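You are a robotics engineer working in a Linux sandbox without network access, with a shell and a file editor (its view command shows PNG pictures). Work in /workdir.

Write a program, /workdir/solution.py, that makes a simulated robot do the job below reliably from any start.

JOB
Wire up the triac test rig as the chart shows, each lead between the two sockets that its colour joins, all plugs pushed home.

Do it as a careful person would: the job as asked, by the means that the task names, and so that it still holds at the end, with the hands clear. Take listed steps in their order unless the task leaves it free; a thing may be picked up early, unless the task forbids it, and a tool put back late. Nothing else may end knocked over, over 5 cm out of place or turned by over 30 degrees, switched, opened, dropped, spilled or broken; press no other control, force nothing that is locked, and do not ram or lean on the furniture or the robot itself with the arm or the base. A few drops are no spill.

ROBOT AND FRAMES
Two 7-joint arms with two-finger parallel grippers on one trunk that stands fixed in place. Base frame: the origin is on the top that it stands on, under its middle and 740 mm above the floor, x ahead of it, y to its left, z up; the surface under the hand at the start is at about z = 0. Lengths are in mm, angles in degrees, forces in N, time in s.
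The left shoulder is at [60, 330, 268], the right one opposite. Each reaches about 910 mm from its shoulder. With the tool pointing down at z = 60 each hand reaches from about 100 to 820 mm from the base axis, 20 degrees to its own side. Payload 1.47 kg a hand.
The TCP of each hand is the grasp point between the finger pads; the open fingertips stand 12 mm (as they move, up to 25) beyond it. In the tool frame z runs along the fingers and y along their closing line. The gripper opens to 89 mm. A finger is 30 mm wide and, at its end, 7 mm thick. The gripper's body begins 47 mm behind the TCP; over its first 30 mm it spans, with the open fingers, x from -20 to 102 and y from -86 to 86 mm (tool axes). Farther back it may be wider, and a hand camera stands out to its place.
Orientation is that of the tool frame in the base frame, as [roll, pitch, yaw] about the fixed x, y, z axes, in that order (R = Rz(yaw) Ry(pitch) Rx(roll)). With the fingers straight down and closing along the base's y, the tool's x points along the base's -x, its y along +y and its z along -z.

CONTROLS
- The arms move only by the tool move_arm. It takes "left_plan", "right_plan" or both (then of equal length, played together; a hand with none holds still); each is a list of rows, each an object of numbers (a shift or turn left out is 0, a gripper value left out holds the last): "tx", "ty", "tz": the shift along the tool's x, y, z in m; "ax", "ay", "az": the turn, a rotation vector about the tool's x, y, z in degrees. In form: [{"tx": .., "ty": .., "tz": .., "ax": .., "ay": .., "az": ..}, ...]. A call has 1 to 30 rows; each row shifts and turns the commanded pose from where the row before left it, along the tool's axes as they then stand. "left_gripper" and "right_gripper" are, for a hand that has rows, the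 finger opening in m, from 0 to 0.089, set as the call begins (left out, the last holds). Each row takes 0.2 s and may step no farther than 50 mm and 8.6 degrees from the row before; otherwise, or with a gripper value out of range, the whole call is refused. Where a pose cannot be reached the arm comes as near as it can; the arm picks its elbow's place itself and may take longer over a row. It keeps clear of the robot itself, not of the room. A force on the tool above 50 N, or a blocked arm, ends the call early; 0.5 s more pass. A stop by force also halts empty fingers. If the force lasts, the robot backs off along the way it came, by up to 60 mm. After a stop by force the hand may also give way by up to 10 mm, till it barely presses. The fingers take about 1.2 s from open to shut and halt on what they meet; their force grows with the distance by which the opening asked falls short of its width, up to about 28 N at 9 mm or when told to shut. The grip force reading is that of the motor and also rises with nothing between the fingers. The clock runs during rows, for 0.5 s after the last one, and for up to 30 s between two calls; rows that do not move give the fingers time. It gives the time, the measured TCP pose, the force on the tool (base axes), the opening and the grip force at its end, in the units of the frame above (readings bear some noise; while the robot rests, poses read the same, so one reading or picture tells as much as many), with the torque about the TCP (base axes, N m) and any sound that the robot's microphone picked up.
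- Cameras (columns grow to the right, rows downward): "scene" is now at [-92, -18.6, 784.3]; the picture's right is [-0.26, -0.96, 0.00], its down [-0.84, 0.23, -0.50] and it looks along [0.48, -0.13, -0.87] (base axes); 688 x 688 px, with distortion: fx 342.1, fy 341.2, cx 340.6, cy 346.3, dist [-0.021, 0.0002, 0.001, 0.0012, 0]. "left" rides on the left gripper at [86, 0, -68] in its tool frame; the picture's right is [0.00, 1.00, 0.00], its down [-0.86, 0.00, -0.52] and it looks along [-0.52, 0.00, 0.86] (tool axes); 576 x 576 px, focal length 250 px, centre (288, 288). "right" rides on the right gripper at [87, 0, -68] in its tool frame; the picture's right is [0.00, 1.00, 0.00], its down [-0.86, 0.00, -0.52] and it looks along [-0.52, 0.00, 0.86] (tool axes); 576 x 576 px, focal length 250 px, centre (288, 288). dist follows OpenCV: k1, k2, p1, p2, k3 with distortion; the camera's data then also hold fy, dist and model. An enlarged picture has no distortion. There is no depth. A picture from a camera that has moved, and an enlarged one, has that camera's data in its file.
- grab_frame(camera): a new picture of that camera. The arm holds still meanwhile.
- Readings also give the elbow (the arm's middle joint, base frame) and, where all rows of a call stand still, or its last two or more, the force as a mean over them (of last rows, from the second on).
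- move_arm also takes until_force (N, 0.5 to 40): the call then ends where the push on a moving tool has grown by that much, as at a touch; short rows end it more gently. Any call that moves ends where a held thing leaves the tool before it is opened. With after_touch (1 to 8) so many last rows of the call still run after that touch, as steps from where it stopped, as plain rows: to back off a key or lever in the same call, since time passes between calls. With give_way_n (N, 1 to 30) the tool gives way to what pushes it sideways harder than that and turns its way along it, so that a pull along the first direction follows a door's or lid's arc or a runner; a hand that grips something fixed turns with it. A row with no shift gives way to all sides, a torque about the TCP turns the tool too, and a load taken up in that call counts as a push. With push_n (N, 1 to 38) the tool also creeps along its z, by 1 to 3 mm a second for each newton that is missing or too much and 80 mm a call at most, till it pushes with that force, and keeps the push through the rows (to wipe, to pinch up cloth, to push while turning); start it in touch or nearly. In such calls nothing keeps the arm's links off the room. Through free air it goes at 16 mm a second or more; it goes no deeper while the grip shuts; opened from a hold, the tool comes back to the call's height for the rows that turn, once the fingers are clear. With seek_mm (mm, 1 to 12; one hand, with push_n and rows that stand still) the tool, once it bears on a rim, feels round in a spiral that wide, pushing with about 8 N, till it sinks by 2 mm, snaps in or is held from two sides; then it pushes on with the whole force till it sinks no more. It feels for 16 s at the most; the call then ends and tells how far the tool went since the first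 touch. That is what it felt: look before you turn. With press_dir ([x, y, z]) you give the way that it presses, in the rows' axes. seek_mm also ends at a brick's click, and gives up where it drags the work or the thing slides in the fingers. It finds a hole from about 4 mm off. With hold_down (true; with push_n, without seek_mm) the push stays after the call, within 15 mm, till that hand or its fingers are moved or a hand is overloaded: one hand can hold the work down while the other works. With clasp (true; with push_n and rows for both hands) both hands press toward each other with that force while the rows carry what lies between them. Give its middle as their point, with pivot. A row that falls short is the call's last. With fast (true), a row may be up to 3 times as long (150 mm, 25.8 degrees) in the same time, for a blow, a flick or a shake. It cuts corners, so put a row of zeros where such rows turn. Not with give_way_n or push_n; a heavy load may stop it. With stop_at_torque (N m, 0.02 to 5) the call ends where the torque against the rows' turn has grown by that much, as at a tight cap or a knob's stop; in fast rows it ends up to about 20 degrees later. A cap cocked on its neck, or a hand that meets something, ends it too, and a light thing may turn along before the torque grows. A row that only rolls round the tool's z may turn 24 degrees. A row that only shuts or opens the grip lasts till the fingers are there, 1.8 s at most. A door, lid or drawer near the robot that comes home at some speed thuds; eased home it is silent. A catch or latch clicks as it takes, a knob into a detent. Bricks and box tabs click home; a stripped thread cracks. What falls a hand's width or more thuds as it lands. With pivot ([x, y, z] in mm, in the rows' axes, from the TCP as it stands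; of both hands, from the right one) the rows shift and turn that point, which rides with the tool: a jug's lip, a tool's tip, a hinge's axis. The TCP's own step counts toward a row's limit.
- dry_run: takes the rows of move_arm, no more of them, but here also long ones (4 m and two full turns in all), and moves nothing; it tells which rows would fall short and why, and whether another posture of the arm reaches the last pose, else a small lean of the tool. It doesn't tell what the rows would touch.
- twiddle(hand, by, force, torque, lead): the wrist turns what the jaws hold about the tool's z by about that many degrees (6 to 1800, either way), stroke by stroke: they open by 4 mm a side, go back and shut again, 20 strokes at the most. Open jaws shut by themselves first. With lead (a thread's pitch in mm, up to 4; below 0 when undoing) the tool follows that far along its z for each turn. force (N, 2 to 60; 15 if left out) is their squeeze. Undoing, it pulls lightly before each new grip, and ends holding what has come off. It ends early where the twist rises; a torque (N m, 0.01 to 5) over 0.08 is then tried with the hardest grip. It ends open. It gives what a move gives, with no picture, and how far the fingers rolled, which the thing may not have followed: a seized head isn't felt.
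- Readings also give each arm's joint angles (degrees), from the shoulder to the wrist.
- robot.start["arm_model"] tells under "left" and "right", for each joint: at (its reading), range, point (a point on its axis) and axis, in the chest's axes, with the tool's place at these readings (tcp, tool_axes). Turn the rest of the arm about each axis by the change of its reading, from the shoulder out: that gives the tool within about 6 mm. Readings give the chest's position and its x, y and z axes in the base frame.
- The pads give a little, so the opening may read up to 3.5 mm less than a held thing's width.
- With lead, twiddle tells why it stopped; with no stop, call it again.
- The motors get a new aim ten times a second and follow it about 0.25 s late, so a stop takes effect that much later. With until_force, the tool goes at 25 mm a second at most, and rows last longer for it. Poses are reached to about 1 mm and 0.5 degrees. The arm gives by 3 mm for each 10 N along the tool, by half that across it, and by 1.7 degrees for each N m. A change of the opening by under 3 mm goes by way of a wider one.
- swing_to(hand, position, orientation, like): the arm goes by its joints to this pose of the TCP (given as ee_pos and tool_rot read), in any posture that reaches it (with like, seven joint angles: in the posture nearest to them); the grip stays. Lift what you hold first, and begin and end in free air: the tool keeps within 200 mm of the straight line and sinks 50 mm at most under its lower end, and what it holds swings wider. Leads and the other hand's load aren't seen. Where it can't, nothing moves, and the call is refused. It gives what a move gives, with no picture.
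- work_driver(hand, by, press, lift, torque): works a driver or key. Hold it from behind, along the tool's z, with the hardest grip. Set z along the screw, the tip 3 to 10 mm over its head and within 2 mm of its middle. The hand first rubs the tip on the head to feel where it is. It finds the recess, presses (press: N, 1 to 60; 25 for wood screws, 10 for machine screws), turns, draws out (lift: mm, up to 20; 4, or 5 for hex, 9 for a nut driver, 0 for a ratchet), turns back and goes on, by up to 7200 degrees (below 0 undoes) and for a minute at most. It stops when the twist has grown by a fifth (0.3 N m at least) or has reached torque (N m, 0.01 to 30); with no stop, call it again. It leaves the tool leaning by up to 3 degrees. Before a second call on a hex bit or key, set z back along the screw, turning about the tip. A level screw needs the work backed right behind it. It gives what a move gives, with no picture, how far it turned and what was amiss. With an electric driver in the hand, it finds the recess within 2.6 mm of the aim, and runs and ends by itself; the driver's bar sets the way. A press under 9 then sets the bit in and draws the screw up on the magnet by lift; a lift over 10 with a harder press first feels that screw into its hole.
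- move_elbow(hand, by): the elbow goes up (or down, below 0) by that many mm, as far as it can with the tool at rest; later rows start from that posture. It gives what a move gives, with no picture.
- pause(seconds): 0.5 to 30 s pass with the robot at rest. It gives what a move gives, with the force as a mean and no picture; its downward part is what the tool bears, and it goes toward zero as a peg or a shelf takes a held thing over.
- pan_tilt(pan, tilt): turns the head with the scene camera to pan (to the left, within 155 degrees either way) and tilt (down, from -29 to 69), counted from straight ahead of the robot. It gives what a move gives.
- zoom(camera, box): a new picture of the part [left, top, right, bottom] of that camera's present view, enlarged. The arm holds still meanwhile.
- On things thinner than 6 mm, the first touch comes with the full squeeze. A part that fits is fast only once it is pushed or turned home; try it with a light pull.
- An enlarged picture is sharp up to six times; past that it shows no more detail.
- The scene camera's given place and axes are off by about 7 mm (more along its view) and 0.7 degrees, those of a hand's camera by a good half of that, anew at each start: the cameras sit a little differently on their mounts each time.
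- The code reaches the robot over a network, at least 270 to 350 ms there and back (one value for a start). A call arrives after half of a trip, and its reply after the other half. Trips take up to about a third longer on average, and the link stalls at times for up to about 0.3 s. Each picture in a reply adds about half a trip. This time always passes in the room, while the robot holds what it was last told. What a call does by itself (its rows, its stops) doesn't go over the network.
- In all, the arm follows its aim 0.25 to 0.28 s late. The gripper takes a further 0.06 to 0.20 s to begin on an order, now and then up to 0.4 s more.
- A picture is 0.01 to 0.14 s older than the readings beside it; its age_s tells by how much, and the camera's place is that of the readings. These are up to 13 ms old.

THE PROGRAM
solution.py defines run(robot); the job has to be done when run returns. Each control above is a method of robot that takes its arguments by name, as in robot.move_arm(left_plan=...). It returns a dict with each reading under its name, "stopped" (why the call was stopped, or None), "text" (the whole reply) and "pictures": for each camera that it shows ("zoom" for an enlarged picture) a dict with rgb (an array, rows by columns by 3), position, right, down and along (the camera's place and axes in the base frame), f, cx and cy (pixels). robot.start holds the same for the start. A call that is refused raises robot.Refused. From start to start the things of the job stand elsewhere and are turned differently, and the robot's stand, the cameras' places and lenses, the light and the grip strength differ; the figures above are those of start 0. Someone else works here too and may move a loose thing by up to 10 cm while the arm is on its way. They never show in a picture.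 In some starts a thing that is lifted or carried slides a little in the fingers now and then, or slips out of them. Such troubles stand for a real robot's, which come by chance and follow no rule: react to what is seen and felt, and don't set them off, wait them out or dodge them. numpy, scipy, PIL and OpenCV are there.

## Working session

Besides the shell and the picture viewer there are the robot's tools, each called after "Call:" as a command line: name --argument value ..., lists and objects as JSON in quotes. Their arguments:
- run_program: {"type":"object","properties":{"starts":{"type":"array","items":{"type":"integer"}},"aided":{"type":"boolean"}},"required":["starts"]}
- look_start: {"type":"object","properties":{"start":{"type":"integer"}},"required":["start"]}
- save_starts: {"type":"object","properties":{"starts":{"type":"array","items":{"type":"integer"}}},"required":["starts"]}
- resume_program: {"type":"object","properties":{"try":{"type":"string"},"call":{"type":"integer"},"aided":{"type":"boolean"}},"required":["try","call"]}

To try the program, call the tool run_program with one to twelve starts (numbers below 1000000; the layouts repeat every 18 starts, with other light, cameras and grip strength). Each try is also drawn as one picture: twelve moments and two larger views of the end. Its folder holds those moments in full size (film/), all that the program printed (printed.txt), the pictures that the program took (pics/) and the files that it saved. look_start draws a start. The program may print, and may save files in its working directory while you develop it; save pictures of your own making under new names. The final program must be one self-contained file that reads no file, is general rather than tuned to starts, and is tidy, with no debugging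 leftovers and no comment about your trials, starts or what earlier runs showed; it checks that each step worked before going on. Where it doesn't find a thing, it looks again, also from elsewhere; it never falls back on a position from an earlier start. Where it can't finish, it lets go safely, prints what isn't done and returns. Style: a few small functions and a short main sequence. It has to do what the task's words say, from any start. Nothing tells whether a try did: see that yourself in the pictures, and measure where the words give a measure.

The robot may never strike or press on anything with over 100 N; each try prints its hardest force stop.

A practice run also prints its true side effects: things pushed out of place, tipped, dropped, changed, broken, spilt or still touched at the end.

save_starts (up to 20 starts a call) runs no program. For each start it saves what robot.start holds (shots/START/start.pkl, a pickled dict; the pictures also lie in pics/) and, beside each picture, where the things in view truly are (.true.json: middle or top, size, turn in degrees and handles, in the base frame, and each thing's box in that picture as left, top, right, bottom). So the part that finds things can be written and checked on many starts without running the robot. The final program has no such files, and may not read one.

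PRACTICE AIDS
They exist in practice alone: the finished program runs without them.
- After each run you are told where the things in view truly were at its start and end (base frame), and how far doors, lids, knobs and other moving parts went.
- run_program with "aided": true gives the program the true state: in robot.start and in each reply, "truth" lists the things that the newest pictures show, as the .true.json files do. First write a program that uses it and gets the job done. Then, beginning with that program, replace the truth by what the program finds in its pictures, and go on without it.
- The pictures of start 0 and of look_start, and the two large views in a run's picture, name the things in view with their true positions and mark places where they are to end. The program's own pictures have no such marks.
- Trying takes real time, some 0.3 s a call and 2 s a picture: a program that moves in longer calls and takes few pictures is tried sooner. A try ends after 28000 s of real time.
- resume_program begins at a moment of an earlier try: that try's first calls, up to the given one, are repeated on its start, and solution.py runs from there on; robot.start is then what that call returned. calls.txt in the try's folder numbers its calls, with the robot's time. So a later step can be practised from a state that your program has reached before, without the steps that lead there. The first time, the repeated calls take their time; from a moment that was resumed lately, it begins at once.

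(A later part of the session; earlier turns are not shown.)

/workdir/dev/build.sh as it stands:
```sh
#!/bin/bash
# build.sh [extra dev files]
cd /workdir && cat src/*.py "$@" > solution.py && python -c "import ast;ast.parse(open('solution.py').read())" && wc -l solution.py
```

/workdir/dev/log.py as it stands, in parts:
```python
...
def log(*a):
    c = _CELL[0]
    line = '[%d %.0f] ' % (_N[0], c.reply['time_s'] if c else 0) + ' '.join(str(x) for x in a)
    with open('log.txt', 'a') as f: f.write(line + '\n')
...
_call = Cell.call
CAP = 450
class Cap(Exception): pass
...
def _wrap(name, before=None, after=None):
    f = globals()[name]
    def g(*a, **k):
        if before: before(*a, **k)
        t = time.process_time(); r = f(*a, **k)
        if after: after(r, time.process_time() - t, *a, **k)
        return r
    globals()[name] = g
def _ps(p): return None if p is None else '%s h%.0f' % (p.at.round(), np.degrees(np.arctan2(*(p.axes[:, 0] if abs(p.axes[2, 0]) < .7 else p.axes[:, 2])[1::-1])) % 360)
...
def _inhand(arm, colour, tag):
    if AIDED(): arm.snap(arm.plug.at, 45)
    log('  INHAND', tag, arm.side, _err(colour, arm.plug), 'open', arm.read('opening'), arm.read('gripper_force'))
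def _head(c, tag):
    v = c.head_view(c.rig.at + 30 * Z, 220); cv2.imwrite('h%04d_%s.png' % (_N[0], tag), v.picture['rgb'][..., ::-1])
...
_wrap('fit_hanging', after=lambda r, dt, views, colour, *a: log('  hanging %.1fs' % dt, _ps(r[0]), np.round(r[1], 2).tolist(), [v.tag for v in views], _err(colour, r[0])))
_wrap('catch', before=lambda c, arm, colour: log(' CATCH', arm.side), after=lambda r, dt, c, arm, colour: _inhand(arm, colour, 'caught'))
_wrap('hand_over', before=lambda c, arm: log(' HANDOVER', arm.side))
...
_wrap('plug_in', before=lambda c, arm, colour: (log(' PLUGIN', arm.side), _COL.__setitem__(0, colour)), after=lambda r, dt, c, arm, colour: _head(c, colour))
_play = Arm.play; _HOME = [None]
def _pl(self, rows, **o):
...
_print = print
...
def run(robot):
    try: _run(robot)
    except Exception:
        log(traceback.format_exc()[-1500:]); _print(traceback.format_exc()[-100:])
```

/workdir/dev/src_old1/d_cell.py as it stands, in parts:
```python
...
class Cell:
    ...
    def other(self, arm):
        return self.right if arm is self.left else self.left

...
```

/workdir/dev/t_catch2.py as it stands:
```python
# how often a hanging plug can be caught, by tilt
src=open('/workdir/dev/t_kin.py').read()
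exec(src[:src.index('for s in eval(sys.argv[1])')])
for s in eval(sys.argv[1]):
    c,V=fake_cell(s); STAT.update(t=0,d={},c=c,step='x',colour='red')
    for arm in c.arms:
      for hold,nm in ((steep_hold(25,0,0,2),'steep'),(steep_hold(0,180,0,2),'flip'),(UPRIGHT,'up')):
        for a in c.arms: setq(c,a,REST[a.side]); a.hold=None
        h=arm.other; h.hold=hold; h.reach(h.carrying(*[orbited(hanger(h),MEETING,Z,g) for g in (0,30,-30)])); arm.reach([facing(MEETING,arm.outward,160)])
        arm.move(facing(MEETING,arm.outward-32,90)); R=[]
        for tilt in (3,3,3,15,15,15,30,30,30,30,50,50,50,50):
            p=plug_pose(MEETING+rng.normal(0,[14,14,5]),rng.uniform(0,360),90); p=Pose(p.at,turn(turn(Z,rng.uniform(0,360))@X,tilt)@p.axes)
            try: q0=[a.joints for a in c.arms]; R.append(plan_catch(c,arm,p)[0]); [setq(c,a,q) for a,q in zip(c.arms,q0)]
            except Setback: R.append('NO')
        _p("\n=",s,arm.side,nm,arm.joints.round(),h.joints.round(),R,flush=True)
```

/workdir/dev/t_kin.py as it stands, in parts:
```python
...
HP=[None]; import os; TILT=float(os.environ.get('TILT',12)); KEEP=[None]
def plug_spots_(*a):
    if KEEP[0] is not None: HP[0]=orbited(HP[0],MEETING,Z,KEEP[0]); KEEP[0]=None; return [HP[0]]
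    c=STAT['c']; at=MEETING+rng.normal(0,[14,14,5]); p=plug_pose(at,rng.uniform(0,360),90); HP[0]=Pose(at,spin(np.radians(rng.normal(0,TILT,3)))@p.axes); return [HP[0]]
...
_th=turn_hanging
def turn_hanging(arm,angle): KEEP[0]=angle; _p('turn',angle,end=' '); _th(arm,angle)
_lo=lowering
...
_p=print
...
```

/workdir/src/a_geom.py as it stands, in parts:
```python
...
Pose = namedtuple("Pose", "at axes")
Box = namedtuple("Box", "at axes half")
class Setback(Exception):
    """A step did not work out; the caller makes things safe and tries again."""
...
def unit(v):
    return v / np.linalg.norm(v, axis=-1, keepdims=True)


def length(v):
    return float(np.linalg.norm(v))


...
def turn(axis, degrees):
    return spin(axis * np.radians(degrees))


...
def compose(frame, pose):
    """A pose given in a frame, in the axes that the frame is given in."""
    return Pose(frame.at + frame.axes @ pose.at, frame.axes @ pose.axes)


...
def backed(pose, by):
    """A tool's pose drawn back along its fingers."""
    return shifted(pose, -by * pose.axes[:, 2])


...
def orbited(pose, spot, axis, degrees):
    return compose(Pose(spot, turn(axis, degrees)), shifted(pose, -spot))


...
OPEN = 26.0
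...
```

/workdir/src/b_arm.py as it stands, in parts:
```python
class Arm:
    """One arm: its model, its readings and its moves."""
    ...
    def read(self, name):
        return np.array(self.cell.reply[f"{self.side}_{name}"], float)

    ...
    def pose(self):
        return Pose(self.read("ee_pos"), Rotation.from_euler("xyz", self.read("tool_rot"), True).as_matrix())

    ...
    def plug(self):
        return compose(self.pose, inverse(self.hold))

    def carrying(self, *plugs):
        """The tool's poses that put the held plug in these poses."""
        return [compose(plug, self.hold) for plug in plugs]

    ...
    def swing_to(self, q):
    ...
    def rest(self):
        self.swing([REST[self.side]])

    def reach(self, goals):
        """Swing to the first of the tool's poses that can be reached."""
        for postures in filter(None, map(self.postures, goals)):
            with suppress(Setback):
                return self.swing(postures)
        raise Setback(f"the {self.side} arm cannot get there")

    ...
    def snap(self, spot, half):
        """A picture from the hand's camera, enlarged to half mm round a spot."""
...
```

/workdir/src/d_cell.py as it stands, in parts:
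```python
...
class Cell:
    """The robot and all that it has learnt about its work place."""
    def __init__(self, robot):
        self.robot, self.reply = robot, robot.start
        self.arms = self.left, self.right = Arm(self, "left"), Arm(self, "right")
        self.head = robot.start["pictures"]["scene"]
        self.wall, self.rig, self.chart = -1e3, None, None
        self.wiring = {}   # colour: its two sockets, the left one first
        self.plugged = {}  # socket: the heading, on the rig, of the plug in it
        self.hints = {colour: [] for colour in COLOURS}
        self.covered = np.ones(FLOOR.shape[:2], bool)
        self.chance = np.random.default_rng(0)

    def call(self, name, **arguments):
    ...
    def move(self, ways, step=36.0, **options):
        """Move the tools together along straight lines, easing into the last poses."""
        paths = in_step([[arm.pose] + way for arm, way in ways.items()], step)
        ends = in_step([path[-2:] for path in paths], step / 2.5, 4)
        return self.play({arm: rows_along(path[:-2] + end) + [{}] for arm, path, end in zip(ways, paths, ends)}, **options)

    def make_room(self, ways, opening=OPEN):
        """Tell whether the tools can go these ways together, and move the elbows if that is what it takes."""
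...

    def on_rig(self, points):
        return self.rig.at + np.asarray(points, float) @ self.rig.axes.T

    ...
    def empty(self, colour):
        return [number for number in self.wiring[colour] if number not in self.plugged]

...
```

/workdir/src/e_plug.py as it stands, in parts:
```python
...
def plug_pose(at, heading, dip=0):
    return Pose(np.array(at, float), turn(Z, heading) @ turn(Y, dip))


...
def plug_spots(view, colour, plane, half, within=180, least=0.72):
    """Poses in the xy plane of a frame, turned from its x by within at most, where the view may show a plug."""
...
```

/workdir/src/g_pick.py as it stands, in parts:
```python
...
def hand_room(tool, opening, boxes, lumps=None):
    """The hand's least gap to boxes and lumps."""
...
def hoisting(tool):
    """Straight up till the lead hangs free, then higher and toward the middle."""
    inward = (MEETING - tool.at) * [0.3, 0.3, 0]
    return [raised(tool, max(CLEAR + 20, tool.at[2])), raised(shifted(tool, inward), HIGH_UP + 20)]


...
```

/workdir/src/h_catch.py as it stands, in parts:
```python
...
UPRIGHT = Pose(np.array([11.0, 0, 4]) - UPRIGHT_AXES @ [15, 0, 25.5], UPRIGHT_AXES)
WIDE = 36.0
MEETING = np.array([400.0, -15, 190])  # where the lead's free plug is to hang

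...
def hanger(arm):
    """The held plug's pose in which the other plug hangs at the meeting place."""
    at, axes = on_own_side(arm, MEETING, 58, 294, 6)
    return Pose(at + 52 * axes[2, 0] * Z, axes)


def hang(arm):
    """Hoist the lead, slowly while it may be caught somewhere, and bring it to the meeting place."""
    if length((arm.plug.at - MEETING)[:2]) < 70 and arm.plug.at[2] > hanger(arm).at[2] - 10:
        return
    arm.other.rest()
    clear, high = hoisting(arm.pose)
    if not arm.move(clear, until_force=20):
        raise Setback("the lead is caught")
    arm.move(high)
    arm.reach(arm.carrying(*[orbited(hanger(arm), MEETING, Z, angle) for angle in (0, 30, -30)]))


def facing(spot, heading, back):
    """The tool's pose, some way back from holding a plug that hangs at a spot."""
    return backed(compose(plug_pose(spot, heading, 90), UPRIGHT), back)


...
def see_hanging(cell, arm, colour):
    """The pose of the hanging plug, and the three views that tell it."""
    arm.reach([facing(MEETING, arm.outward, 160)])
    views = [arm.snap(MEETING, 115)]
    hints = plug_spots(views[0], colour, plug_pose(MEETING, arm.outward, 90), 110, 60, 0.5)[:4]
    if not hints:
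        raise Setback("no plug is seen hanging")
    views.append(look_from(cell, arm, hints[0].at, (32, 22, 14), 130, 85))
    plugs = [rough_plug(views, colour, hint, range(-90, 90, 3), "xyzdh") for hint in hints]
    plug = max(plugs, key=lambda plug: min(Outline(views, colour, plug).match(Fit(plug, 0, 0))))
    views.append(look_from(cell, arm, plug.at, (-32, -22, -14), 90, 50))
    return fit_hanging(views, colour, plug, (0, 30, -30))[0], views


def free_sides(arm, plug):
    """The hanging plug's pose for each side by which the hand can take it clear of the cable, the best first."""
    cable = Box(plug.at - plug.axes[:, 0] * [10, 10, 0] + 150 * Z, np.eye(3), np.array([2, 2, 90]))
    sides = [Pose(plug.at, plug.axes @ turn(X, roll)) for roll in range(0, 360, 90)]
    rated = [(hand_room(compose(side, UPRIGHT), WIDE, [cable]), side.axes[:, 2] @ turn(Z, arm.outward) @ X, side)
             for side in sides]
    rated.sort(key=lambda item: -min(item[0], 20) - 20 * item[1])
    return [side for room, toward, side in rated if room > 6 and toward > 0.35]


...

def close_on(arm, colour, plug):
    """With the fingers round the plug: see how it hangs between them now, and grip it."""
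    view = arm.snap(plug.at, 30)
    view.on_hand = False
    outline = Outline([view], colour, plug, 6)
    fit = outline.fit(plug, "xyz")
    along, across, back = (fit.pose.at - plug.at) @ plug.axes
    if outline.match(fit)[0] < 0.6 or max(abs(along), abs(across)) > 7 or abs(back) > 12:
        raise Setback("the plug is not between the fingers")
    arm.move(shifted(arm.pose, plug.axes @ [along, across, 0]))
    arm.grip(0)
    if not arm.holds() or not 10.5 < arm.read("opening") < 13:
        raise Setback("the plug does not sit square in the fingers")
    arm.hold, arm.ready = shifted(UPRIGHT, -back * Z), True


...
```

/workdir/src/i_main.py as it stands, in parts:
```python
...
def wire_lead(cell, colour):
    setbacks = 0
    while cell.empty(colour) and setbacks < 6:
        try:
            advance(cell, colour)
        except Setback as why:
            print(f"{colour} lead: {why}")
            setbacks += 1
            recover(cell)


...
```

```bash
cd /workdir && python - <<'E'
p='/workdir/src/h_catch.py'; s=open(p).read()
s=s.replace("MEETING = np.array([400.0, -15, 190])","MEETING = np.array([400.0, -15, 180])")
a=s.index('def hang(arm)'); b=s.index('def facing')
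s=s[:a]+'''def free_end(arm):
    """Where the other plug of the lead hangs."""
    at, axes = arm.plug
    return at - 58 * unit(axes[:, 0] * [1, 1, 0]) - (294 + 52 * axes[2, 0]) * Z


def hang(arm):
    """Hoist the lead, slowly while it may be caught somewhere, and bring it to the meeting place."""
    if (np.abs(free_end(arm) - MEETING) < [60, 60, 12]).all():
        return
    arm.other.rest()
    clear, high = hoisting(arm.pose)
    if not arm.move(clear, until_force=20):
        raise Setback("the lead is caught")
    arm.move(high)
    arm.reach(arm.carrying(*[orbited(hanger(arm), MEETING, Z, angle) for angle in (0, 30, -30)]))


'''+s[b:]
s=s.replace('''    arm.reach([facing(MEETING, arm.outward, 160)])
    views = [arm.snap(MEETING, 115)]
    hints = plug_spots(views[0], colour, plug_pose(MEETING, arm.outward, 90), 110, 60, 0.5)[:4]''','''    spot = free_end(arm.other)
    arm.reach([facing(spot, arm.outward, 160)])
    views = [arm.snap(spot, 115)]
    hints = plug_spots(views[0], colour, plug_pose(spot, arm.outward, 90), 110, 60, 0.5)[:4]''')
a=s.index('def free_sides'); b=s.index('def close_on')
s=s[:a]+'''def awkwardness(arm, plug):
    """How ill a side of the hanging plug suits the hand: by the way it faces, and by the cable's nearness."""
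    cable = Box(plug.at - plug.axes[:, 0] * [10, 10, 0] + 150 * Z, np.eye(3), np.array([2, 2, 90]))
    room = hand_room(compose(plug, UPRIGHT), WIDE, [cable])
    toward = plug.axes[:, 2] @ turn(Z, arm.outward) @ X
    return 3 * max(14 - room, 0) + 20 * (1 - toward) if room > -2 and toward > 0.3 else np.inf


def closing_in(arm, plug):
    grasp = compose(plug, UPRIGHT)
    return [facing(plug.at, arm.outward, 100), backed(grasp, 80), grasp]


def swung(holder, pose, angle):
    """Where a pose gets to when the hand that holds the hanging lead turns by an angle."""
    return orbited(pose, (holder.plug.at + free_end(holder)) / 2, Z, angle)


def plan_catch(cell, arm, plug):
    """By how much the other hand has to turn the hanging plug, and the side to take it by then."""
    holder, choices = arm.other, []
    for angle, roll in product(range(-150, 151, 30), range(0, 360, 90)):
        side = swung(holder, Pose(plug.at, plug.axes @ turn(X, roll)), angle)
        choices.append((awkwardness(arm, side) + (20 + abs(angle) / 10) * bool(angle) + cell.whim(), angle, side))
    for cost, angle, side in sorted(choices, key=lambda choice: choice[0]):
        turning = [swung(holder, holder.pose, angle * part) for part in (0.5, 1, 1)]
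        if cost < np.inf and cell.make_room({holder: turning, arm: closing_in(arm, side)}, WIDE):
            return angle, side
    raise Setback("the plug hangs turned out of the hand's reach")


def turn_hanging(arm, angle):
    """Stand back while the other hand turns the lead."""
    holder = arm.other
    arm.move(facing(free_end(holder), arm.outward, 160))
    holder.move(*[swung(holder, holder.pose, angle * part) for part in (0.5, 1)])


'''+s[b:]
open(p,'w').write(s)
p='/workdir/src/d_cell.py'; s=open(p).read()
s=s.replace("        self.chance = np.random.default_rng(0)\n","        self.chance, self.setbacks = np.random.default_rng(0), 0\n")
s=s.replace("    def on_rig(self","    def whim(self):\n        \"\"\"A random cost that grows with a lead's setbacks, so that a try that failed is not simply repeated.\"\"\"\n        return self.chance.normal(0, 10 * min(self.setbacks, 3))\n\n    def on_rig(self")
open(p,'w').write(s)
p='/workdir/src/i_main.py'; s=open(p).read()
s=s.replace("    setbacks = 0\n    while cell.empty(colour) and setbacks < 6:","    cell.setbacks = 0\n    while cell.empty(colour) and cell.setbacks < 6:").replace("            setbacks += 1","            cell.setbacks += 1")
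open(p,'w').write(s)
p='/workdir/dev/t_kin.py'; s=open(p).read()
s=s.replace("HP[0]=orbited(HP[0],MEETING,Z,KEEP[0]); KEEP[0]=None; return [HP[0]]","KEEP[0]=None; return [HP[0]]").replace("KEEP[0]=angle; _p(","KEEP[0]=angle; HP[0]=swung(arm.other,HP[0],angle); _p(")
open(p,'w').write(s)
p='/workdir/dev/log.py'; s=open(p).read()
a=s.index("_wrap('catch'"); b=s.index("_play = Arm.play")
s=s[:a]+'''_wrap('catch', before=lambda c, arm, colour: log(' CATCH', arm.side), after=lambda r, dt, c, arm, colour: _inhand(arm, colour, 'caught back %.1f' % (UPRIGHT.at - arm.hold.at)[2]))
_wrap('plan_catch', after=lambda r, dt, c, arm, plug: log('  plan %.1fs' % dt, r[0], _ps(r[1]), 'awk %.0f' % awkwardness(arm, r[1])))
_wrap('hand_over', before=lambda c, arm: log(' HANDOVER', arm.side))
_COL = [None]
_wrap('plug_in', before=lambda c, colour: (log(' PLUGIN'), _COL.__setitem__(0, colour), _head(c, 'pre')), after=lambda r, dt, c, colour: _head(c, colour))
_BOW = [0]
_wrap('lowering', before=lambda c, s, b: _BOW.__setitem__(0, b))
_wrap('go_over_sockets', after=lambda r, dt, c, colour: (log('  over %.1fs' % dt, 'bow', _BOW[0], [_ps(a.plug) for a in c.arms]), _head(c, 'over')))
_mr = Cell.make_room
def _m(c, ways, opening=OPEN):
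    q0 = [(a.joints, a.pose.at) for a in c.arms]; r = _mr(c, ways, opening)
    for a, (q, at) in zip(c.arms, q0):
        if length(a.joints - q) > 3: log('   swivel', a.side, (a.joints - q).round(), a.pose.at - at)
    return r
Cell.make_room = _m
'''+s[b:]
s=s.replace("CAP = 450","CAP = 750").replace("log(traceback.format_exc()[-1500:]); _print(traceback.format_exc()[-100:])","log('CAP' if sys.exc_info()[0] is Cap else traceback.format_exc()[-1500:]); _print(traceback.format_exc()[-40:])")
open(p,'w').write(s)
E
(timeout 550 python dev/t_catch2.py "[2,15]" 0 > /tmp/k1.txt 2>&1 &  timeout 550 python dev/t_kin.py "[2,7,15,0,3]" 0 > /tmp/k2.txt 2>&1 ; wait); cat /tmp/k1.txt | grep -v '^\[sw' | grep . | cut -c1-220; cat /tmp/k2.txt
```

```text
= 2 left steep [-1. 13. 26. 99. 28. 84. 62.] [ 21.  -3.  11.  79.   6. 102. 108.] [0, 0, 0, 0, 0, 0, 0, 0, 0, 0, 0, 90, 30, 120]
= 2 left flip [-1. 13. 26. 99. 28. 84. 62.] [ 21.  -1.  11.  75.   6. 105. -71.] [0, 0, 0, 0, 120, 0, 0, 0, 0, -120, 60, 30, 60, 0]
= 2 left up [-1. 13. 26. 99. 28. 84. 62.] [ 22.  -5.  10.  86.   7.  97. 108.] [0, 0, 0, 0, 0, 0, -60, -60, 0, 0, -90, 0, 0, -30]
= 2 right steep [-16. -39.  36. 146.  64.  60.  94.] [ 28.   1.   8.  76.   6. 102. 112.] [0, 0, 0, 0, 0, 0, 30, 0, -60, 30, -90, 0, 30, 0]
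= 2 right flip [-16. -39.  36. 146.  64.  60.  94.] [ 29.   3.   7.  70.   5. 105. -68.] [0, 0, 0, 0, 90, -60, 90, 30, 0, 0, -30, 90, 120, 0]
= 2 right up [-16. -39.  36. 146.  64.  60.  94.] [ 29.  -1.   7.  82.   6.  97. 112.] [0, 0, 0, 0, 0, -60, 0, 60, 30, -30, -90, -150, 0, -60]
= 15 left steep [-1. 13. 26. 99. 28. 84. 62.] [ 21.  -3.  11.  79.   6. 102. 108.] [0, 0, 0, 0, 0, 60, 0, -60, 0, 0, 90, 0, -30, 0]
= 15 left flip [-1. 13. 26. 99. 28. 84. 62.] [ 21.  -1.  11.  75.   6. 105. -71.] [0, 0, 0, 0, 0, 0, 0, 0, 0, 0, 30, 0, -90, 120]
= 15 left up [-1. 13. 26. 99. 28. 84. 62.] [ 22.  -5.  10.  86.   7.  97. 108.] [0, 0, 0, 0, 0, 0, 0, 0, 30, 0, -60, 0, 120, 60]
= 15 right steep [ 62. -36. -30. 151.  11.  32. 131.] [ 28.   1.   8.  76.   6. 102. 112.] [0, 0, 0, 0, 0, -60, 0, 0, 60, -60, 0, 30, 0, -90]
= 15 right flip [ 62. -36. -30. 151.  11.  32. 131.] [ 29.   3.   7.  70.   5. 105. -68.] [0, 0, 0, 0, -60, 0, 0, 0, 0, 0, 30, -60, 0, 90]
= 15 right up [ 62. -36. -30. 151.  11.  32. 131.] [ 29.  -1.   7.  82.   6.  97. 112.] [0, 0, 0, 0, 0, 0, -30, -30, -90, -30, 30, 30, -90, 0]
2
   yellow r [ 213. -380.] lean 25  open 26.0 [sw plug r 30][100, 260] bow 50
   red not in the stored views
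   purple r [ 274. -421.] lean 23  open 34.0 turn 60 [sw plug r 30][100, 260] bow 50
   black l [183. 141.] lean 25  open 26.0 [sw catc r 47]turn -90 [sw plug r 30][100, 270] bow 50
   green l [206.  23.] lean 0  open 26.0 [100, 260] bow 50
   blue l [305. 130.] lean 0  open 26.0 [sw plug r 57][100, 290] bow 50
   t 482 {'hand_over': 228, 'plug_in': 236}
7
   !! room -1000 pick_up right [ 195. -360.   32.] [-56. -30.  57. 172.  29.  56. -26.]
   yellow r [ 184. -359.] lean 25 flip open 26.0 turn -60 [sw hand l 30][sw hand r 30]turn 60 [sw plug l 27][sw plug r 30][100, 250] bow 50
   red r [ 259. -284.] lean 25  open 26.0 [sw plug r 30][100, 260] bow 50
   purple r [ 287. -421.] lean 25  open 26.0 [sw plug r 53][100, 260] bow 50
   black l [207. 228.] lean 25  open 26.0 [sw plug r 30][100, 260] bow 50
   green l [205.  31.] lean 25  open 26.0 turn -90 [sw catc r 29]turn -60 [sw plug r 28][100, 260] bow 50
   blue l [212. 127.] lean 0  open 26.0 [100, 250] bow 50
   t 601 {'hand_over': 229, 'plug_in': 230}
15
   yellow r [ 171. -497.] lean 45  open 26.0 [sw catc r 28][sw plug r 29][100, 260] bow 50
   red r [ 190. -391.] lean 20  open 40.0 [sw catc r 28][sw plug r 29][100, 260] bow 50
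   purple not in the stored views
   black l [327.  87.] lean 0  open 26.0 [sw catc r 28][sw plug r 58][100, 260] bow 50
   green not in the stored views
   blue l [218.  19.] lean 0  open 26.0 [sw catc r 28][sw catc r 58][100, 290] bow 50
   t 376 {'hand_over': 223, 'plug_in': 233}
0
   yellow r [ 261. -430.] lean 25  open 26.0 turn -120 yellow lead: the hand cannot get round the hanging plug
[100, 260] bow 30
   red r [ 199. -314.] lean 25 flip open 26.0 [100, 260] bow 50
   purple r [ 256. -476.] lean 25  open 26.0 turn -60 [100, 260] bow 50
   black not in the stored views
   green l [313.  49.] lean 0  open 26.0 turn 120 green lead: the hand cannot get round the hanging plug
[sw plug l 30][100, 260] bow 50
   blue l [209.  19.] lean 0  open 26.0 turn -60 [sw plug r 44][100, 250] bow 50
   t 510 {'hand_over': 229, 'plug_in': 237}
3
   yellow r [ 294. -362.] lean 25  open 26.0 [sw plug l 60][sw plug r 47][100, 250] bow 50
   red r [ 368. -306.] lean 25 flip open 26.0 turn -90 [sw hand r 30][sw plug r 30][100, 260] bow 50
   purple r [ 220. -396.] lean 25  open 26.0 turn -60 [sw hand r 30][100, 260] bow 50
   black l [190. 222.] lean 25  open 26.0 turn -60 [sw catc r 29][100, 260] bow 50
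   green l [169.   7.] lean 0  open 26.0 turn 60 [sw plug l 29][sw plug r 30][90, 260] bow 50
   blue l [211. 182.] lean 25  open 26.0 [100, 290] bow 50
   t 603 {'hand_over': 230, 'plug_in': 238}
```

```bash
cd /workdir && sed -i 's/^CAP = 750/CAP = 1250/' dev/log.py && dev/build.sh dev/log.py
```

```text
1341 solution.py
```

Call:
run_program --starts '[0,1,2,3,4,5,7,9,14,15]' --aided true

```text
start 0: the program ran to its end; ended at 1250 s after 526 calls; force stops 0; side effects: none; picture: runs/018_start0/film.png
truly, at the start (base frame, mm): black lead middle [484.0, 129.0, 3.0]; black plug middle [386.0, 146.0, 6.0], turned -89.0 degrees; black plug middle [386.0, 108.0, 6.0], turned -89.0 degrees; blue lead middle [303.0, 0.0, 3.0]; blue plug middle [205.0, 19.0, 6.0], turned -90.0 degrees; blue plug middle [205.0, -19.0, 6.0], turned -90.0 degrees; green lead middle [405.0, 26.0, 3.0]; green plug middle [308.0, 50.0, 6.0], turned -93.0 degrees; green plug middle [307.0, 12.0, 6.0], turned -93.0 degrees; red lead middle [291.0, -301.0, 3.0]; red plug middle [193.0, -276.0, 6.0], turned -89.0 degrees; red plug middle [194.0, -314.0, 6.0], turned -89.0 degrees; yellow lead middle [351.0, -400.0, 4.0]; yellow plug middle [251.0, -392.0, 6.0], turned -85.0 degrees; yellow plug middle [258.0, -430.0, 6.0], turned -84.0 degrees; purple lead middle [346.0, -447.0, 4.0]
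truly, at the end (base frame, mm): black lead middle [484.0, 129.0, 3.0]; black plug middle [386.0, 146.0, 6.0], turned -89.0 degrees; black plug middle [386.0, 108.0, 6.0], turned -89.0 degrees; blue lead middle [303.0, 0.0, 3.0]; blue plug middle [205.0, 19.0, 6.0], turned -90.0 degrees; blue plug middle [205.0, -19.0, 6.0], turned -90.0 degrees; green lead middle [405.0, 26.0, 3.0]; green plug middle [308.0, 50.0, 6.0], turned -93.0 degrees; green plug middle [307.0, 12.0, 6.0], turned -93.0 degrees; red lead middle [464.0, -147.0, 102.0]; red plug middle [411.0, -93.0, 58.0], turned -166.0 degrees; red plug middle [420.0, -207.0, 58.0], turned -6.0 degrees; yellow lead middle [471.0, -199.0, 99.0]; yellow plug middle [414.0, -131.0, 58.0], turned -76.0 degrees; yellow plug middle [423.0, -245.0, 62.0], turned -109.0 degrees; purple lead middle [288.0, -418.0, 4.0]
^^^^^^^^^^^^^^
<run_path>.Cap: time cap

start 1: the program ran to its end; ended at 1063 s after 500 calls; force stops 0; side effects: rig black lead a is still touched; picture: runs/018_start1/film.png
truly, at the start (base frame, mm): black lead middle [358.0, 200.0, 3.0]; black plug middle [270.0, 246.0, 6.0], turned -106.0 degrees; black plug middle [259.0, 209.0, 6.0], turned -106.0 degrees; blue lead middle [455.0, 103.0, 3.0]; blue plug middle [359.0, 115.0, 6.0], turned -86.0 degrees; blue plug middle [362.0, 77.0, 6.0], turned -86.0 degrees; green lead middle [244.0, -112.0, 3.0]; green plug middle [174.0, -42.0, 6.0], turned -124.0 degrees; green plug middle [152.0, -74.0, 6.0], turned -124.0 degrees; red lead middle [357.0, -234.0, 3.0]; red plug middle [260.0, -254.0, 6.0], turned -67.0 degrees; red plug middle [274.0, -289.0, 6.0], turned -67.0 degrees; yellow lead middle [253.0, -310.0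, 3.0]; yellow plug middle [153.0, -292.0, 6.0], turned -69.0 degrees; yellow plug middle [167.0, -327.0, 6.0], turned -69.0 degrees; purple lead middle [363.0, -372.0, 3.0]
truly, at the end (base frame, mm): black lead middle [391.0, -31.0, 339.0]; black plug middle [417.0, -74.0, 427.0], turned 15.0 degrees; black plug middle [401.0, -31.0, 175.0], turned -163.0 degrees; blue lead middle [456.0, 103.0, 3.0]; blue plug middle [359.0, 115.0, 6.0], turned -86.0 degrees; blue plug middle [362.0, 77.0, 6.0], turned -86.0 degrees; green lead middle [244.0, -112.0, 3.0]; green plug middle [174.0, -42.0, 6.0], turned -124.0 degrees; green plug middle [152.0, -74.0, 6.0], turned -124.0 degrees; red lead middle [442.0, -89.0, 84.0]; red plug middle [399.0, -43.0, 58.0], turned -82.0 degrees; red plug middle [394.0, -157.0, 58.0], turned -13.0 degrees; yellow lead middle [437.0, -147.0, 70.0]; yellow plug middle [397.0, -81.0, 58.0], turned -172.0 degrees; yellow plug middle [393.0, -195.0, 59.0], turned -30.0 degrees; purple lead middle [324.0, -125.0, 115.0]
Not done: the green, blue, black lead.

start 2: the program ran to its end; ended at 840 s after 428 calls; force stops 0; side effects: rig black lead a is still touched; picture: runs/018_start2/film.png
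truly, at the start (base frame, mm): black lead middle [271.0, 172.0, 3.0]; black plug middle [195.0, 177.0, 6.0], turned -115.0 degrees; black plug middle [179.0, 143.0, 6.0], turned -115.0 degrees; blue lead middle [399.0, 116.0, 3.0]; blue plug middle [314.0, 167.0, 6.0], turned -110.0 degrees; blue plug middle [301.0, 131.0, 6.0], turned -110.0 degrees; green lead middle [278.0, 39.0, 42.0]; green plug middle [198.0, 60.0, 6.0], turned -86.0 degrees; green plug middle [201.0, 22.0, 6.0], turned -86.0 degrees; red lead middle [463.0, -273.0, 3.0]; red plug middle [389.0, -268.0, 6.0], turned -70.0 degrees; red plug middle [403.0, -304.0, 6.0], turned -70.0 degrees; yellow lead middle [306.0, -356.0, 3.0]; yellow plug middle [207.0, -342.0, 6.0], turned -87.0 degrees; yellow plug middle [209.0, -380.0, 6.0], turned -87.0 degrees; purple lead middle [362.0, -457.0, 3.0]
truly, at the end (base frame, mm): black lead middle [426.0, -55.0, 341.0]; black plug middle [430.0, -18.0, 426.0], turned 135.0 degrees; black plug middle [410.0, -71.0, 177.0], turned 68.0 degrees; blue lead middle [399.0, 116.0, 3.0]; blue plug middle [313.0, 165.0, 6.0], turned -109.0 degrees; blue plug middle [301.0, 131.0, 6.0], turned -110.0 degrees; green lead middle [278.0, 39.0, 42.0]; green plug middle [198.0, 60.0, 6.0], turned -86.0 degrees; green plug middle [201.0, 22.0, 6.0], turned -86.0 degrees; red lead middle [398.0, -91.0, 75.0]; red plug middle [400.0, -34.0, 58.0], turned 98.0 degrees; red plug middle [398.0, -149.0, 58.0], turned 79.0 degrees; yellow lead middle [455.0, -118.0, 66.0]; yellow plug middle [400.0, -72.0, 59.0], turned -74.0 degrees; yellow plug middle [381.0, -165.0, 57.0], turned -41.0 degrees; purple lead middle [327.0, -116.0, 109.0]
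Not done: the green, blue, black lead.

start 3: the program ran to its end; ended at 779 s after 381 calls; force stops 0; side effects: rig black lead a is still touched; picture: runs/018_start3/film.png
truly, at the start (base frame, mm): black lead middle [268.0, 275.0, 3.0]; black plug middle [169.0, 254.0, 6.0], turned -62.0 degrees; black plug middle [187.0, 220.0, 6.0], turned -62.0 degrees; blue lead middle [305.0, 163.0, 3.0]; blue plug middle [207.0, 181.0, 6.0], turned -90.0 degrees; blue plug middle [207.0, 143.0, 6.0], turned -90.0 degrees; green lead middle [214.0, 28.0, 3.0]; green plug middle [164.0, 9.0, 6.0], turned -119.0 degrees; green plug middle [146.0, -25.0, 6.0], turned -119.0 degrees; red lead middle [461.0, -290.0, 3.0]; red plug middle [364.0, -269.0, 6.0], turned -91.0 degrees; red plug middle [363.0, -307.0, 6.0], turned -91.0 degrees; yellow lead middle [381.0, -333.0, 3.0]; yellow plug middle [279.0, -328.0, 6.0], turned -74.0 degrees; yellow plug middle [289.0, -364.0, 6.0], turned -74.0 degrees; purple lead middle [307.0, -435.0, 3.0]
truly, at the end (base frame, mm): black lead middle [400.0, -10.0, 339.0]; black plug middle [416.0, 44.0, 432.0], turned 165.0 degrees; black plug middle [385.0, -3.0, 171.0], turned -50.0 degrees; blue lead middle [305.0, 163.0, 3.0]; blue plug middle [207.0, 181.0, 6.0], turned -90.0 degrees; blue plug middle [207.0, 143.0, 6.0], turned -90.0 degrees; green lead middle [214.0, 28.0, 3.0]; green plug middle [164.0, 9.0, 6.0], turned -119.0 degrees; green plug middle [146.0, -25.0, 6.0], turned -119.0 degrees; red lead middle [412.0, -95.0, 115.0]; red plug middle [354.0, -38.0, 58.0], turned -73.0 degrees; red plug middle [369.0, -151.0, 58.0], turned -90.0 degrees; yellow lead middle [417.0, -139.0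, 81.0]; yellow plug middle [359.0, -76.0, 58.0], turned -161.0 degrees; purple lead middle [296.0, -132.0, 115.0]; purple plug middle [300.0, -199.0, 58.0], turned -2.0 degrees
Not done: the green, blue, black lead.

start 4: the program ran to its end; ended at 1253 s after 615 calls; force stops 0; side effects: rig blue lead a is still touched; rig blue lead b is still touched; picture: runs/018_start4/film.png
truly, at the start (base frame, mm): black lead middle [346.0, 174.0, 3.0]; black plug middle [246.0, 178.0, 6.0], turned -82.0 degrees; black plug middle [252.0, 140.0, 6.0], turned -82.0 degrees; blue lead middle [261.0, 12.0, 3.0]; blue plug middle [163.0, -2.0, 6.0], turned -72.0 degrees; blue plug middle [175.0, -38.0, 6.0], turned -72.0 degrees; green lead middle [351.0, 0.0, 4.0]; green plug middle [253.0, 17.0, 6.0], turned -88.0 degrees; green plug middle [253.0, -25.0, 6.0], turned -87.0 degrees; red lead middle [280.0, -263.0, 38.0]; red plug middle [195.0, -262.0, 6.0], turned -83.0 degrees; red plug middle [199.0, -299.0, 6.0], turned -83.0 degrees; yellow lead middle [348.0, -367.0, 4.0]; yellow plug middle [254.0, -399.0, 6.0], turned -61.0 degrees; yellow plug middle [272.0, -432.0, 6.0], turned -60.0 degrees; purple lead middle [273.0, -423.0, 3.0]
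truly, at the end (base frame, mm): black lead middle [481.0, -193.0, 93.0]; black plug middle [458.0, -108.0, 59.0], turned -89.0 degrees; black plug middle [407.0, -222.0, 59.0], turned -99.0 degrees; blue lead middle [421.0, -144.0, 155.0]; blue plug middle [384.0, -99.0, 85.0], turned -177.0 degrees; blue plug middle [377.0, -174.0, 74.0], turned -107.0 degrees; green lead middle [429.0, -183.0, 101.0]; green plug middle [378.0, -135.0, 58.0], turned -177.0 degrees; green plug middle [369.0, -211.0, 60.0], turned -108.0 degrees; red lead middle [492.0, -220.0, 92.0]; red plug middle [453.0, -145.0, 58.0], turned 2.0 degrees; red plug middle [438.0, -258.0, 58.0], turned -108.0 degrees; yellow lead middle [397.0, -235.0, 68.0]; yellow plug middle [448.0, -183.0, 58.0], turned -179.0 degrees; purple lead middle [370.0, -222.0, 76.0]; purple plug middle [359.0, -286.0, 58.0], turned -16.0 degrees
^^^^^^^^^^^^^^
<run_path>.Cap: time cap

start 5: the program ran to its end; ended at 937 s after 444 calls; force stops 0; side effects: rig black lead b is still touched; picture: runs/018_start5/film.png
truly, at the start (base frame, mm): black lead middle [385.0, 132.0, 3.0]; black plug middle [310.0, 197.0, 6.0], turned -120.0 degrees; black plug middle [291.0, 164.0, 6.0], turned -120.0 degrees; blue lead middle [256.0, -16.0, 3.0]; blue plug middle [164.0, 16.0, 6.0], turned -104.0 degrees; blue plug middle [155.0, -21.0, 6.0], turned -104.0 degrees; green lead middle [467.0, 71.0, 3.0]; green plug middle [371.0, 44.0, 6.0], turned -63.0 degrees; green plug middle [388.0, 10.0, 6.0], turned -63.0 degrees; red lead middle [261.0, -190.0, 3.0]; red plug middle [167.0, -222.0, 6.0], turned -60.0 degrees; red plug middle [186.0, -255.0, 6.0], turned -60.0 degrees; yellow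 lead middle [296.0, -379.0, 3.0]; yellow plug middle [196.0, -377.0, 6.0], turned -80.0 degrees; yellow plug middle [203.0, -415.0, 6.0], turned -80.0 degrees; purple lead middle [318.0, -495.0, 3.0]
truly, at the end (base frame, mm): black lead middle [427.0, -29.0, 344.0]; black plug middle [413.0, -27.0, 184.0], turned 151.0 degrees; black plug middle [416.0, -72.0, 430.0], turned 15.0 degrees; blue lead middle [271.0, 17.0, 3.0]; blue plug middle [168.0, 14.0, 6.0], turned -88.0 degrees; blue plug middle [188.0, -28.0, 6.0], turned -84.0 degrees; green lead middle [468.0, 71.0, 3.0]; green plug middle [371.0, 44.0, 6.0], turned -63.0 degrees; green plug middle [388.0, 16.0, 6.0], turned -70.0 degrees; red lead middle [492.0, -121.0, 131.0]; red plug middle [451.0, -179.0, 58.0], turned -102.0 degrees; red plug middle [461.0, -66.0, 59.0], turned -176.0 degrees; yellow lead middle [506.0, -173.0, 87.0]; yellow plug middle [458.0, -104.0, 59.0], turned -79.0 degrees; yellow plug middle [448.0, -217.0, 61.0], turned -110.0 degrees; purple lead middle [382.0, -143.0, 109.0]
Not done: the green, blue, black lead.

start 7: the program ran to its end; ended at 1252 s after 630 calls; force stops 0; side effects: rig case is still touched; rig green lead a is still touched; rig green lead b is still touched; rig black lead is still touched; picture: runs/018_start7/film.png
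truly, at the start (base frame, mm): black lead middle [282.0, 277.0, 3.0]; black plug middle [182.0, 258.0, 6.0], turned -55.0 degrees; black plug middle [203.0, 226.0, 6.0], turned -55.0 degrees; blue lead middle [305.0, 143.0, 3.0]; blue plug middle [209.0, 166.0, 6.0], turned -93.0 degrees; blue plug middle [207.0, 128.0, 6.0], turned -93.0 degrees; green lead middle [282.0, 18.0, 3.0]; green plug middle [199.0, 34.0, 6.0], turned -115.0 degrees; green plug middle [184.0, -1.0, 6.0], turned -115.0 degrees; red lead middle [342.0, -249.0, 3.0]; red plug middle [240.0, -251.0, 6.0], turned -66.0 degrees; red plug middle [255.0, -286.0, 6.0], turned -66.0 degrees; yellow lead middle [279.0, -349.0, 3.0]; yellow plug middle [184.0, -320.0, 6.0], turned -96.0 degrees; yellow plug middle [180.0, -358.0, 6.0], turned -96.0 degrees; purple lead middle [381.0, -413.0, 3.0]
truly, at the end (base frame, mm): black lead middle [365.0, -72.0, 68.0]; black plug middle [361.0, -165.0, 61.0], turned -18.0 degrees; black plug middle [426.0, -8.0, 59.0], turned -173.0 degrees; blue lead middle [305.0, 143.0, 3.0]; blue plug middle [209.0, 166.0, 6.0], turned -93.0 degrees; blue plug middle [207.0, 128.0, 6.0], turned -93.0 degrees; green lead middle [409.0, -89.0, 113.0]; green plug middle [353.0, -52.0, 58.0], turned -166.0 degrees; green plug middle [358.0, -134.0, 78.0], turned -96.0 degrees; red lead middle [475.0, -101.0, 77.0]; red plug middle [428.0, -46.0, 58.0], turned -166.0 degrees; red plug middle [436.0, -160.0, 58.0], turned -6.0 degrees; yellow lead middle [414.0, -115.0, 66.0]; yellow plug middle [438.0, -198.0, 58.0], turned -5.0 degrees; yellow plug middle [450.0, -79.0, 54.0], turned 132.0 degrees; purple lead middle [388.0, -139.0, 71.0]
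^^^^^^^^^^^^^^
<run_path>.Cap: time cap

start 9: the program ran to its end; ended at 542 s after 298 calls; force stops 0; side effects: rig red lead a is still touched; rig red lead b is still touched; picture: runs/018_start9/film.png
truly, at the start (base frame, mm): black lead middle [293.0, 120.0, 3.0]; black plug middle [198.0, 152.0, 6.0], turned -98.0 degrees; black plug middle [193.0, 114.0, 6.0], turned -98.0 degrees; blue lead middle [195.0, -17.0, 3.0]; blue plug middle [97.0, -35.0, 6.0], turned -69.0 degrees; blue plug middle [111.0, -70.0, 6.0], turned -69.0 degrees; green lead middle [376.0, -12.0, 3.0]; green plug middle [277.0, -5.0, 6.0], turned -83.0 degrees; green plug middle [281.0, -42.0, 6.0], turned -83.0 degrees; red lead middle [255.0, -385.0, 7.0]; red plug middle [175.0, -328.0, 6.0], turned -116.0 degrees; red plug middle [158.0, -362.0, 6.0], turned -116.0 degrees; yellow lead middle [335.0, -414.0, 3.0]; yellow plug middle [235.0, -414.0, 6.0], turned -79.0 degrees; yellow plug middle [243.0, -451.0, 6.0], turned -79.0 degrees; purple lead middle [196.0, -492.0, 3.0]
truly, at the end (base frame, mm): black lead middle [293.0, 120.0, 3.0]; black plug middle [198.0, 152.0, 6.0], turned -98.0 degrees; black plug middle [193.0, 114.0, 6.0], turned -98.0 degrees; blue lead middle [195.0, -17.0, 3.0]; blue plug middle [97.0, -35.0, 6.0], turned -69.0 degrees; blue plug middle [111.0, -70.0, 6.0], turned -69.0 degrees; green lead middle [376.0, -12.0, 3.0]; green plug middle [277.0, -5.0, 6.0], turned -83.0 degrees; green plug middle [281.0, -42.0, 6.0], turned -83.0 degrees; red lead middle [418.0, -41.0, 340.0]; red plug middle [407.0, -38.0, 170.0], turned -178.0 degrees; red plug middle [389.0, -62.0, 420.0], turned -46.0 degrees; yellow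 lead middle [448.0, -234.0, 120.0]; yellow plug middle [398.0, -168.0, 58.0], turned -79.0 degrees; yellow plug middle [399.0, -283.0, 58.0], turned -98.0 degrees; purple lead middle [196.0, -492.0, 3.0]
Not done: the red, green, blue, purple, black lead.

start 14: the program ran to its end; ended at 835 s after 386 calls; force stops 0; side effects: rig black lead a is still touched; picture: runs/018_start14/film.png
truly, at the start (base frame, mm): black lead middle [284.0, 173.0, 3.0]; black plug middle [196.0, 221.0, 6.0], turned -108.0 degrees; black plug middle [185.0, 185.0, 6.0], turned -108.0 degrees; blue lead middle [225.0, 101.0, 3.0]; blue plug middle [139.0, 58.0, 6.0], turned -60.0 degrees; blue plug middle [158.0, 25.0, 6.0], turned -60.0 degrees; green lead middle [358.0, 74.0, 3.0]; green plug middle [261.0, 93.0, 6.0], turned -90.0 degrees; green plug middle [261.0, 55.0, 6.0], turned -90.0 degrees; red lead middle [434.0, -298.0, 3.0]; red plug middle [343.0, -258.0, 6.0], turned -103.0 degrees; red plug middle [335.0, -295.0, 6.0], turned -103.0 degrees; yellow lead middle [298.0, -356.0, 3.0]; yellow plug middle [200.0, -339.0, 6.0], turned -89.0 degrees; yellow plug middle [200.0, -377.0, 6.0], turned -89.0 degrees; purple lead middle [309.0, -447.0, 3.0]
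truly, at the end (base frame, mm): black lead middle [404.0, -16.0, 340.0]; black plug middle [416.0, 46.0, 445.0], turned 165.0 degrees; black plug middle [386.0, -13.0, 171.0], turned -34.0 degrees; blue lead middle [225.0, 101.0, 3.0]; blue plug middle [139.0, 58.0, 6.0], turned -60.0 degrees; blue plug middle [158.0, 25.0, 6.0], turned -60.0 degrees; green lead middle [358.0, 74.0, 3.0]; green plug middle [261.0, 93.0, 6.0], turned -90.0 degrees; green plug middle [261.0, 55.0, 6.0], turned -90.0 degrees; red lead middle [391.0, -93.0, 97.0]; red plug middle [437.0, -150.0, 58.0], turned -11.0 degrees; red plug middle [441.0, -36.0, 58.0], turned -173.0 degrees; yellow lead middle [485.0, -147.0, 71.0]; yellow plug middle [440.0, -74.0, 58.0], turned -172.0 degrees; yellow plug middle [435.0, -188.0, 59.0], turned -31.0 degrees; purple lead middle [366.0, -118.0, 110.0]
Not done: the green, blue, black lead.

start 15: the program ran to its end; ended at 1142 s after 545 calls; force stops 0; side effects: rig blue lead a is still touched; rig blue lead b is still touched; picture: runs/018_start15/film.png
truly, at the start (base frame, mm): black lead middle [416.0, 56.0, 3.0]; black plug middle [322.0, 88.0, 6.0], turned -98.0 degrees; black plug middle [317.0, 50.0, 6.0], turned -98.0 degrees; blue lead middle [311.0, 32.0, 5.0]; blue plug middle [217.0, 58.0, 6.0], turned -97.0 degrees; blue plug middle [212.0, 20.0, 6.0], turned -97.0 degrees; green lead middle [350.0, -17.0, 3.0]; green plug middle [261.0, -62.0, 6.0], turned -52.0 degrees; green plug middle [285.0, -92.0, 6.0], turned -52.0 degrees; red lead middle [252.0, -317.0, 3.0]; red plug middle [163.0, -363.0, 6.0], turned -51.0 degrees; red plug middle [187.0, -393.0, 6.0], turned -51.0 degrees;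 yellow lead middle [230.0, -421.0, 3.0]; purple lead middle [219.0, -609.0, 3.0]; triac test rig middle [365.0, -259.0, 30.0], turned -94.0 degrees; wiring chart middle [600.0, -247.0, 133.0], turned -93.0 degrees
truly, at the end (base frame, mm): black lead middle [340.0, -223.0, 72.0]; black plug middle [325.0, -312.0, 58.0], turned -12.0 degrees; black plug middle [408.0, -163.0, 58.0], turned -175.0 degrees; blue lead middle [403.0, -36.0, 341.0]; blue plug middle [415.0, -76.0, 428.0], turned -75.0 degrees; blue plug middle [399.0, -17.0, 178.0], turned -73.0 degrees; green lead middle [278.0, -231.0, 106.0]; green plug middle [326.0, -274.0, 60.0], turned -10.0 degrees; green plug middle [331.0, -197.0, 58.0], turned -174.0 degrees; red lead middle [455.0, -255.0, 102.0]; red plug middle [406.0, -201.0, 58.0], turned -82.0 degrees; red plug middle [400.0, -315.0, 58.0], turned -13.0 degrees; yellow lead middle [453.0, -298.0, 69.0]; yellow plug middle [404.0, -239.0, 59.0], turned -75.0 degrees; yellow plug middle [377.0, -344.0, 56.0], turned -50.0 degrees; purple lead middle [331.0, -285.0, 75.0]
Not done: the blue lead.
```

```bash
cd /workdir && cat > dev/sum.sh <<'E'
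#!/bin/bash
# sum.sh run [starts]: setbacks and odd sounds
r=$1; shift; for d in $(ls -d /workdir/runs/${r}_start* | sort -V); do k=${d##*start}; if [ $# -gt 0 ] && [[ ! " $* " =~ " $k " ]]; then continue; fi; echo "== $k"; grep -E "LEAD|PRINT|pop|thud|PUSH False|Error|CAP|'until_force': (6|20)|REFUSED" $d/log.txt | sed -E "s/ +/ /g; s/move_arm //; s/the force on the tool changed by as much as was a.*\[/[/; s/PRINT [a-z]+ lead: //; s/LEAD ([a-z]+) .*/\U\1/; s/REFUSED swing_to.*/refused/; s/^\[([0-9]+) [0-9]+\]/\1/" | cut -c1-110 | awk '{n=$1; $1=""; if ($0==p) c++; else {if (c) printf " x%d", c+1; c=0; printf "%s%s%s", (NR>1?"; ":""), n, $0}; p=$0} END {if (c) printf " x%d", c+1; print ""}'; done
E
chmod +x dev/sum.sh; dev/sum.sh 018
```

```text
== 0
45 YELLOW; 119 PUSH False [ 1.9 -4.8 14.3] F [2.5 1.4 5.9] open 11.9; 120 {'give_way_n': 2, 'until_force': 30} ['heard: pop']; 122 a plug does not go home; 165 RED; 241 {'until_force': 6} row 4 (right hand): []; 244 PURPLE; 299 no plug is to be seen that a hand can take x4; 526 CAP
== 1
41 YELLOW; 58 refused; 70 the plug hangs turned out of the hand's reach x4; 186 RED; 263 {'until_force': 6} row 3 (right hand): []; 266 PURPLE; 346 BLACK; 438 the plug hangs turned out of the hand's reach x6; 500 PRINT Not done: the green, blue, black lead.
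== 2
41 YELLOW; 68 the plug hangs turned out of the hand's reach; 145 RED; 235 {'until_force': 6} row 4 (right hand): []; 237 swing_to {'hand': 'right', 'position': [361.79190244399024, -265.91543516863265, 689.3029872186452]} ['hea; 238 PURPLE; 314 {'until_force': 6} row 3 (left hand): []; 317 BLACK; 387 the hand cannot get round the hanging plug x6; 428 PRINT Not done: the green, blue, black lead.
== 3
41 YELLOW; 123 RED; 200 {'until_force': 6} row 3 (right hand): []; 203 PURPLE; 283 BLACK; 314 the plug hangs turned out of the hand's reach x6; 381 PRINT Not done: the green, blue, black lead.
== 4
41 YELLOW; 121 RED; 193 PUSH False [ -2.1 -21.4 10.7] F [-1.2 0.2 21.1] open 11.8; 196 a plug does not go home; 238 PURPLE; 317 BLACK; 401 GREEN; 478 PUSH False [ 0.6 -3.7 1.6] F [ 0. -0.1 20.3] open 11.9; 481 {} ['heard: pop']; 481 a plug does not go home; 534 {'until_force': 6} row 3 (right hand): []; 536 swing_to {'hand': 'right', 'position': [361.79190244399024, -265.91543516863265, 689.3029872186452]} ['hea; 537 BLUE; 613 PUSH False [ 0.5 -1.2 3.9] F [ 0.1 0.3 20. ] open 11.9; 614 {'give_way_n': 2, 'until_force': 30} ['heard: pop']; 615 CAP
== 5
41 YELLOW; 121 RED; 204 {'until_force': 6} row 4 (right hand): []; 207 PURPLE; 285 {'until_force': 6} row 3 (left hand): []; 288 BLACK; 356 PUSH False [ 1.6 6.4 16. ] F [-5.8 1.2 10.3] open 12.1; 359 a plug does not go home; 390 PUSH False [ 1.9 7.3 16.2] F [-4.9 0.3 9.2] open 11.9; 393 a plug does not go home; 406 the plug hangs turned out of the hand's reach x4; 444 PRINT Not done: the green, blue, black lead.
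== 7
41 YELLOW; 122 RED; 203 PURPLE; 275 PUSH False [-0.2 0.4 11. ] F [-1. 0.7 22.8] open 11.9; 278 {} ['heard: pop']; 278 a plug does not go home; 320 BLACK; 398 {'until_force': 6} row 2 (right hand): []; 401 GREEN; 482 PUSH False [0.7 4. 1. ] F [-1.2 -0.5 20.6] open 12.2; 483 {'give_way_n': 2, 'until_force': 30} ['heard: pop']; 485 a plug does not go home; 537 PUSH False [0.3 4.6 0.4] F [-2.3 0.2 21.7] open 12.3; 538 {'give_way_n': 2, 'until_force': 30} ['heard: pop']; 540 a plug does not go home; 580 PUSH False [-0.1 0.7 0.7] F [-1.1 0.6 20.5] open 12.0; 581 {'give_way_n': 2, 'until_force': 30} ['heard: pop']; 583 a plug does not go home; 630 CAP
== 9
4 refused x8; 49 YELLOW; 129 RED; 146 refused x6; 169 the plug is not between the fingers x3; 236 the plug does not sit square in the fingers; 276 the plug is not seen to hang still within reach; 298 the hands find no way to change places; 298 PRINT Not done: the red, green, blue, purple, black lead.
== 14
41 YELLOW; 122 RED; 211 {'until_force': 6} row 3 (right hand): []; 214 PURPLE; 296 BLACK; 324 the plug hangs turned out of the hand's reach x6; 386 PRINT Not done: the green, blue, black lead.
== 15
38 YELLOW; 120 RED; 209 {'until_force': 6} row 3 (right hand): []; 211 swing_to {'hand': 'right', 'position': [361.79190244399024, -265.91543516863265, 689.3029872186452]} ['hea; 212 PURPLE; 311 {'until_force': 6} row 3 (left hand): []; 314 BLACK; 395 GREEN; 478 BLUE; 540 the hands find no way to the sockets x6; 545 PRINT Not done: the blue lead.
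```

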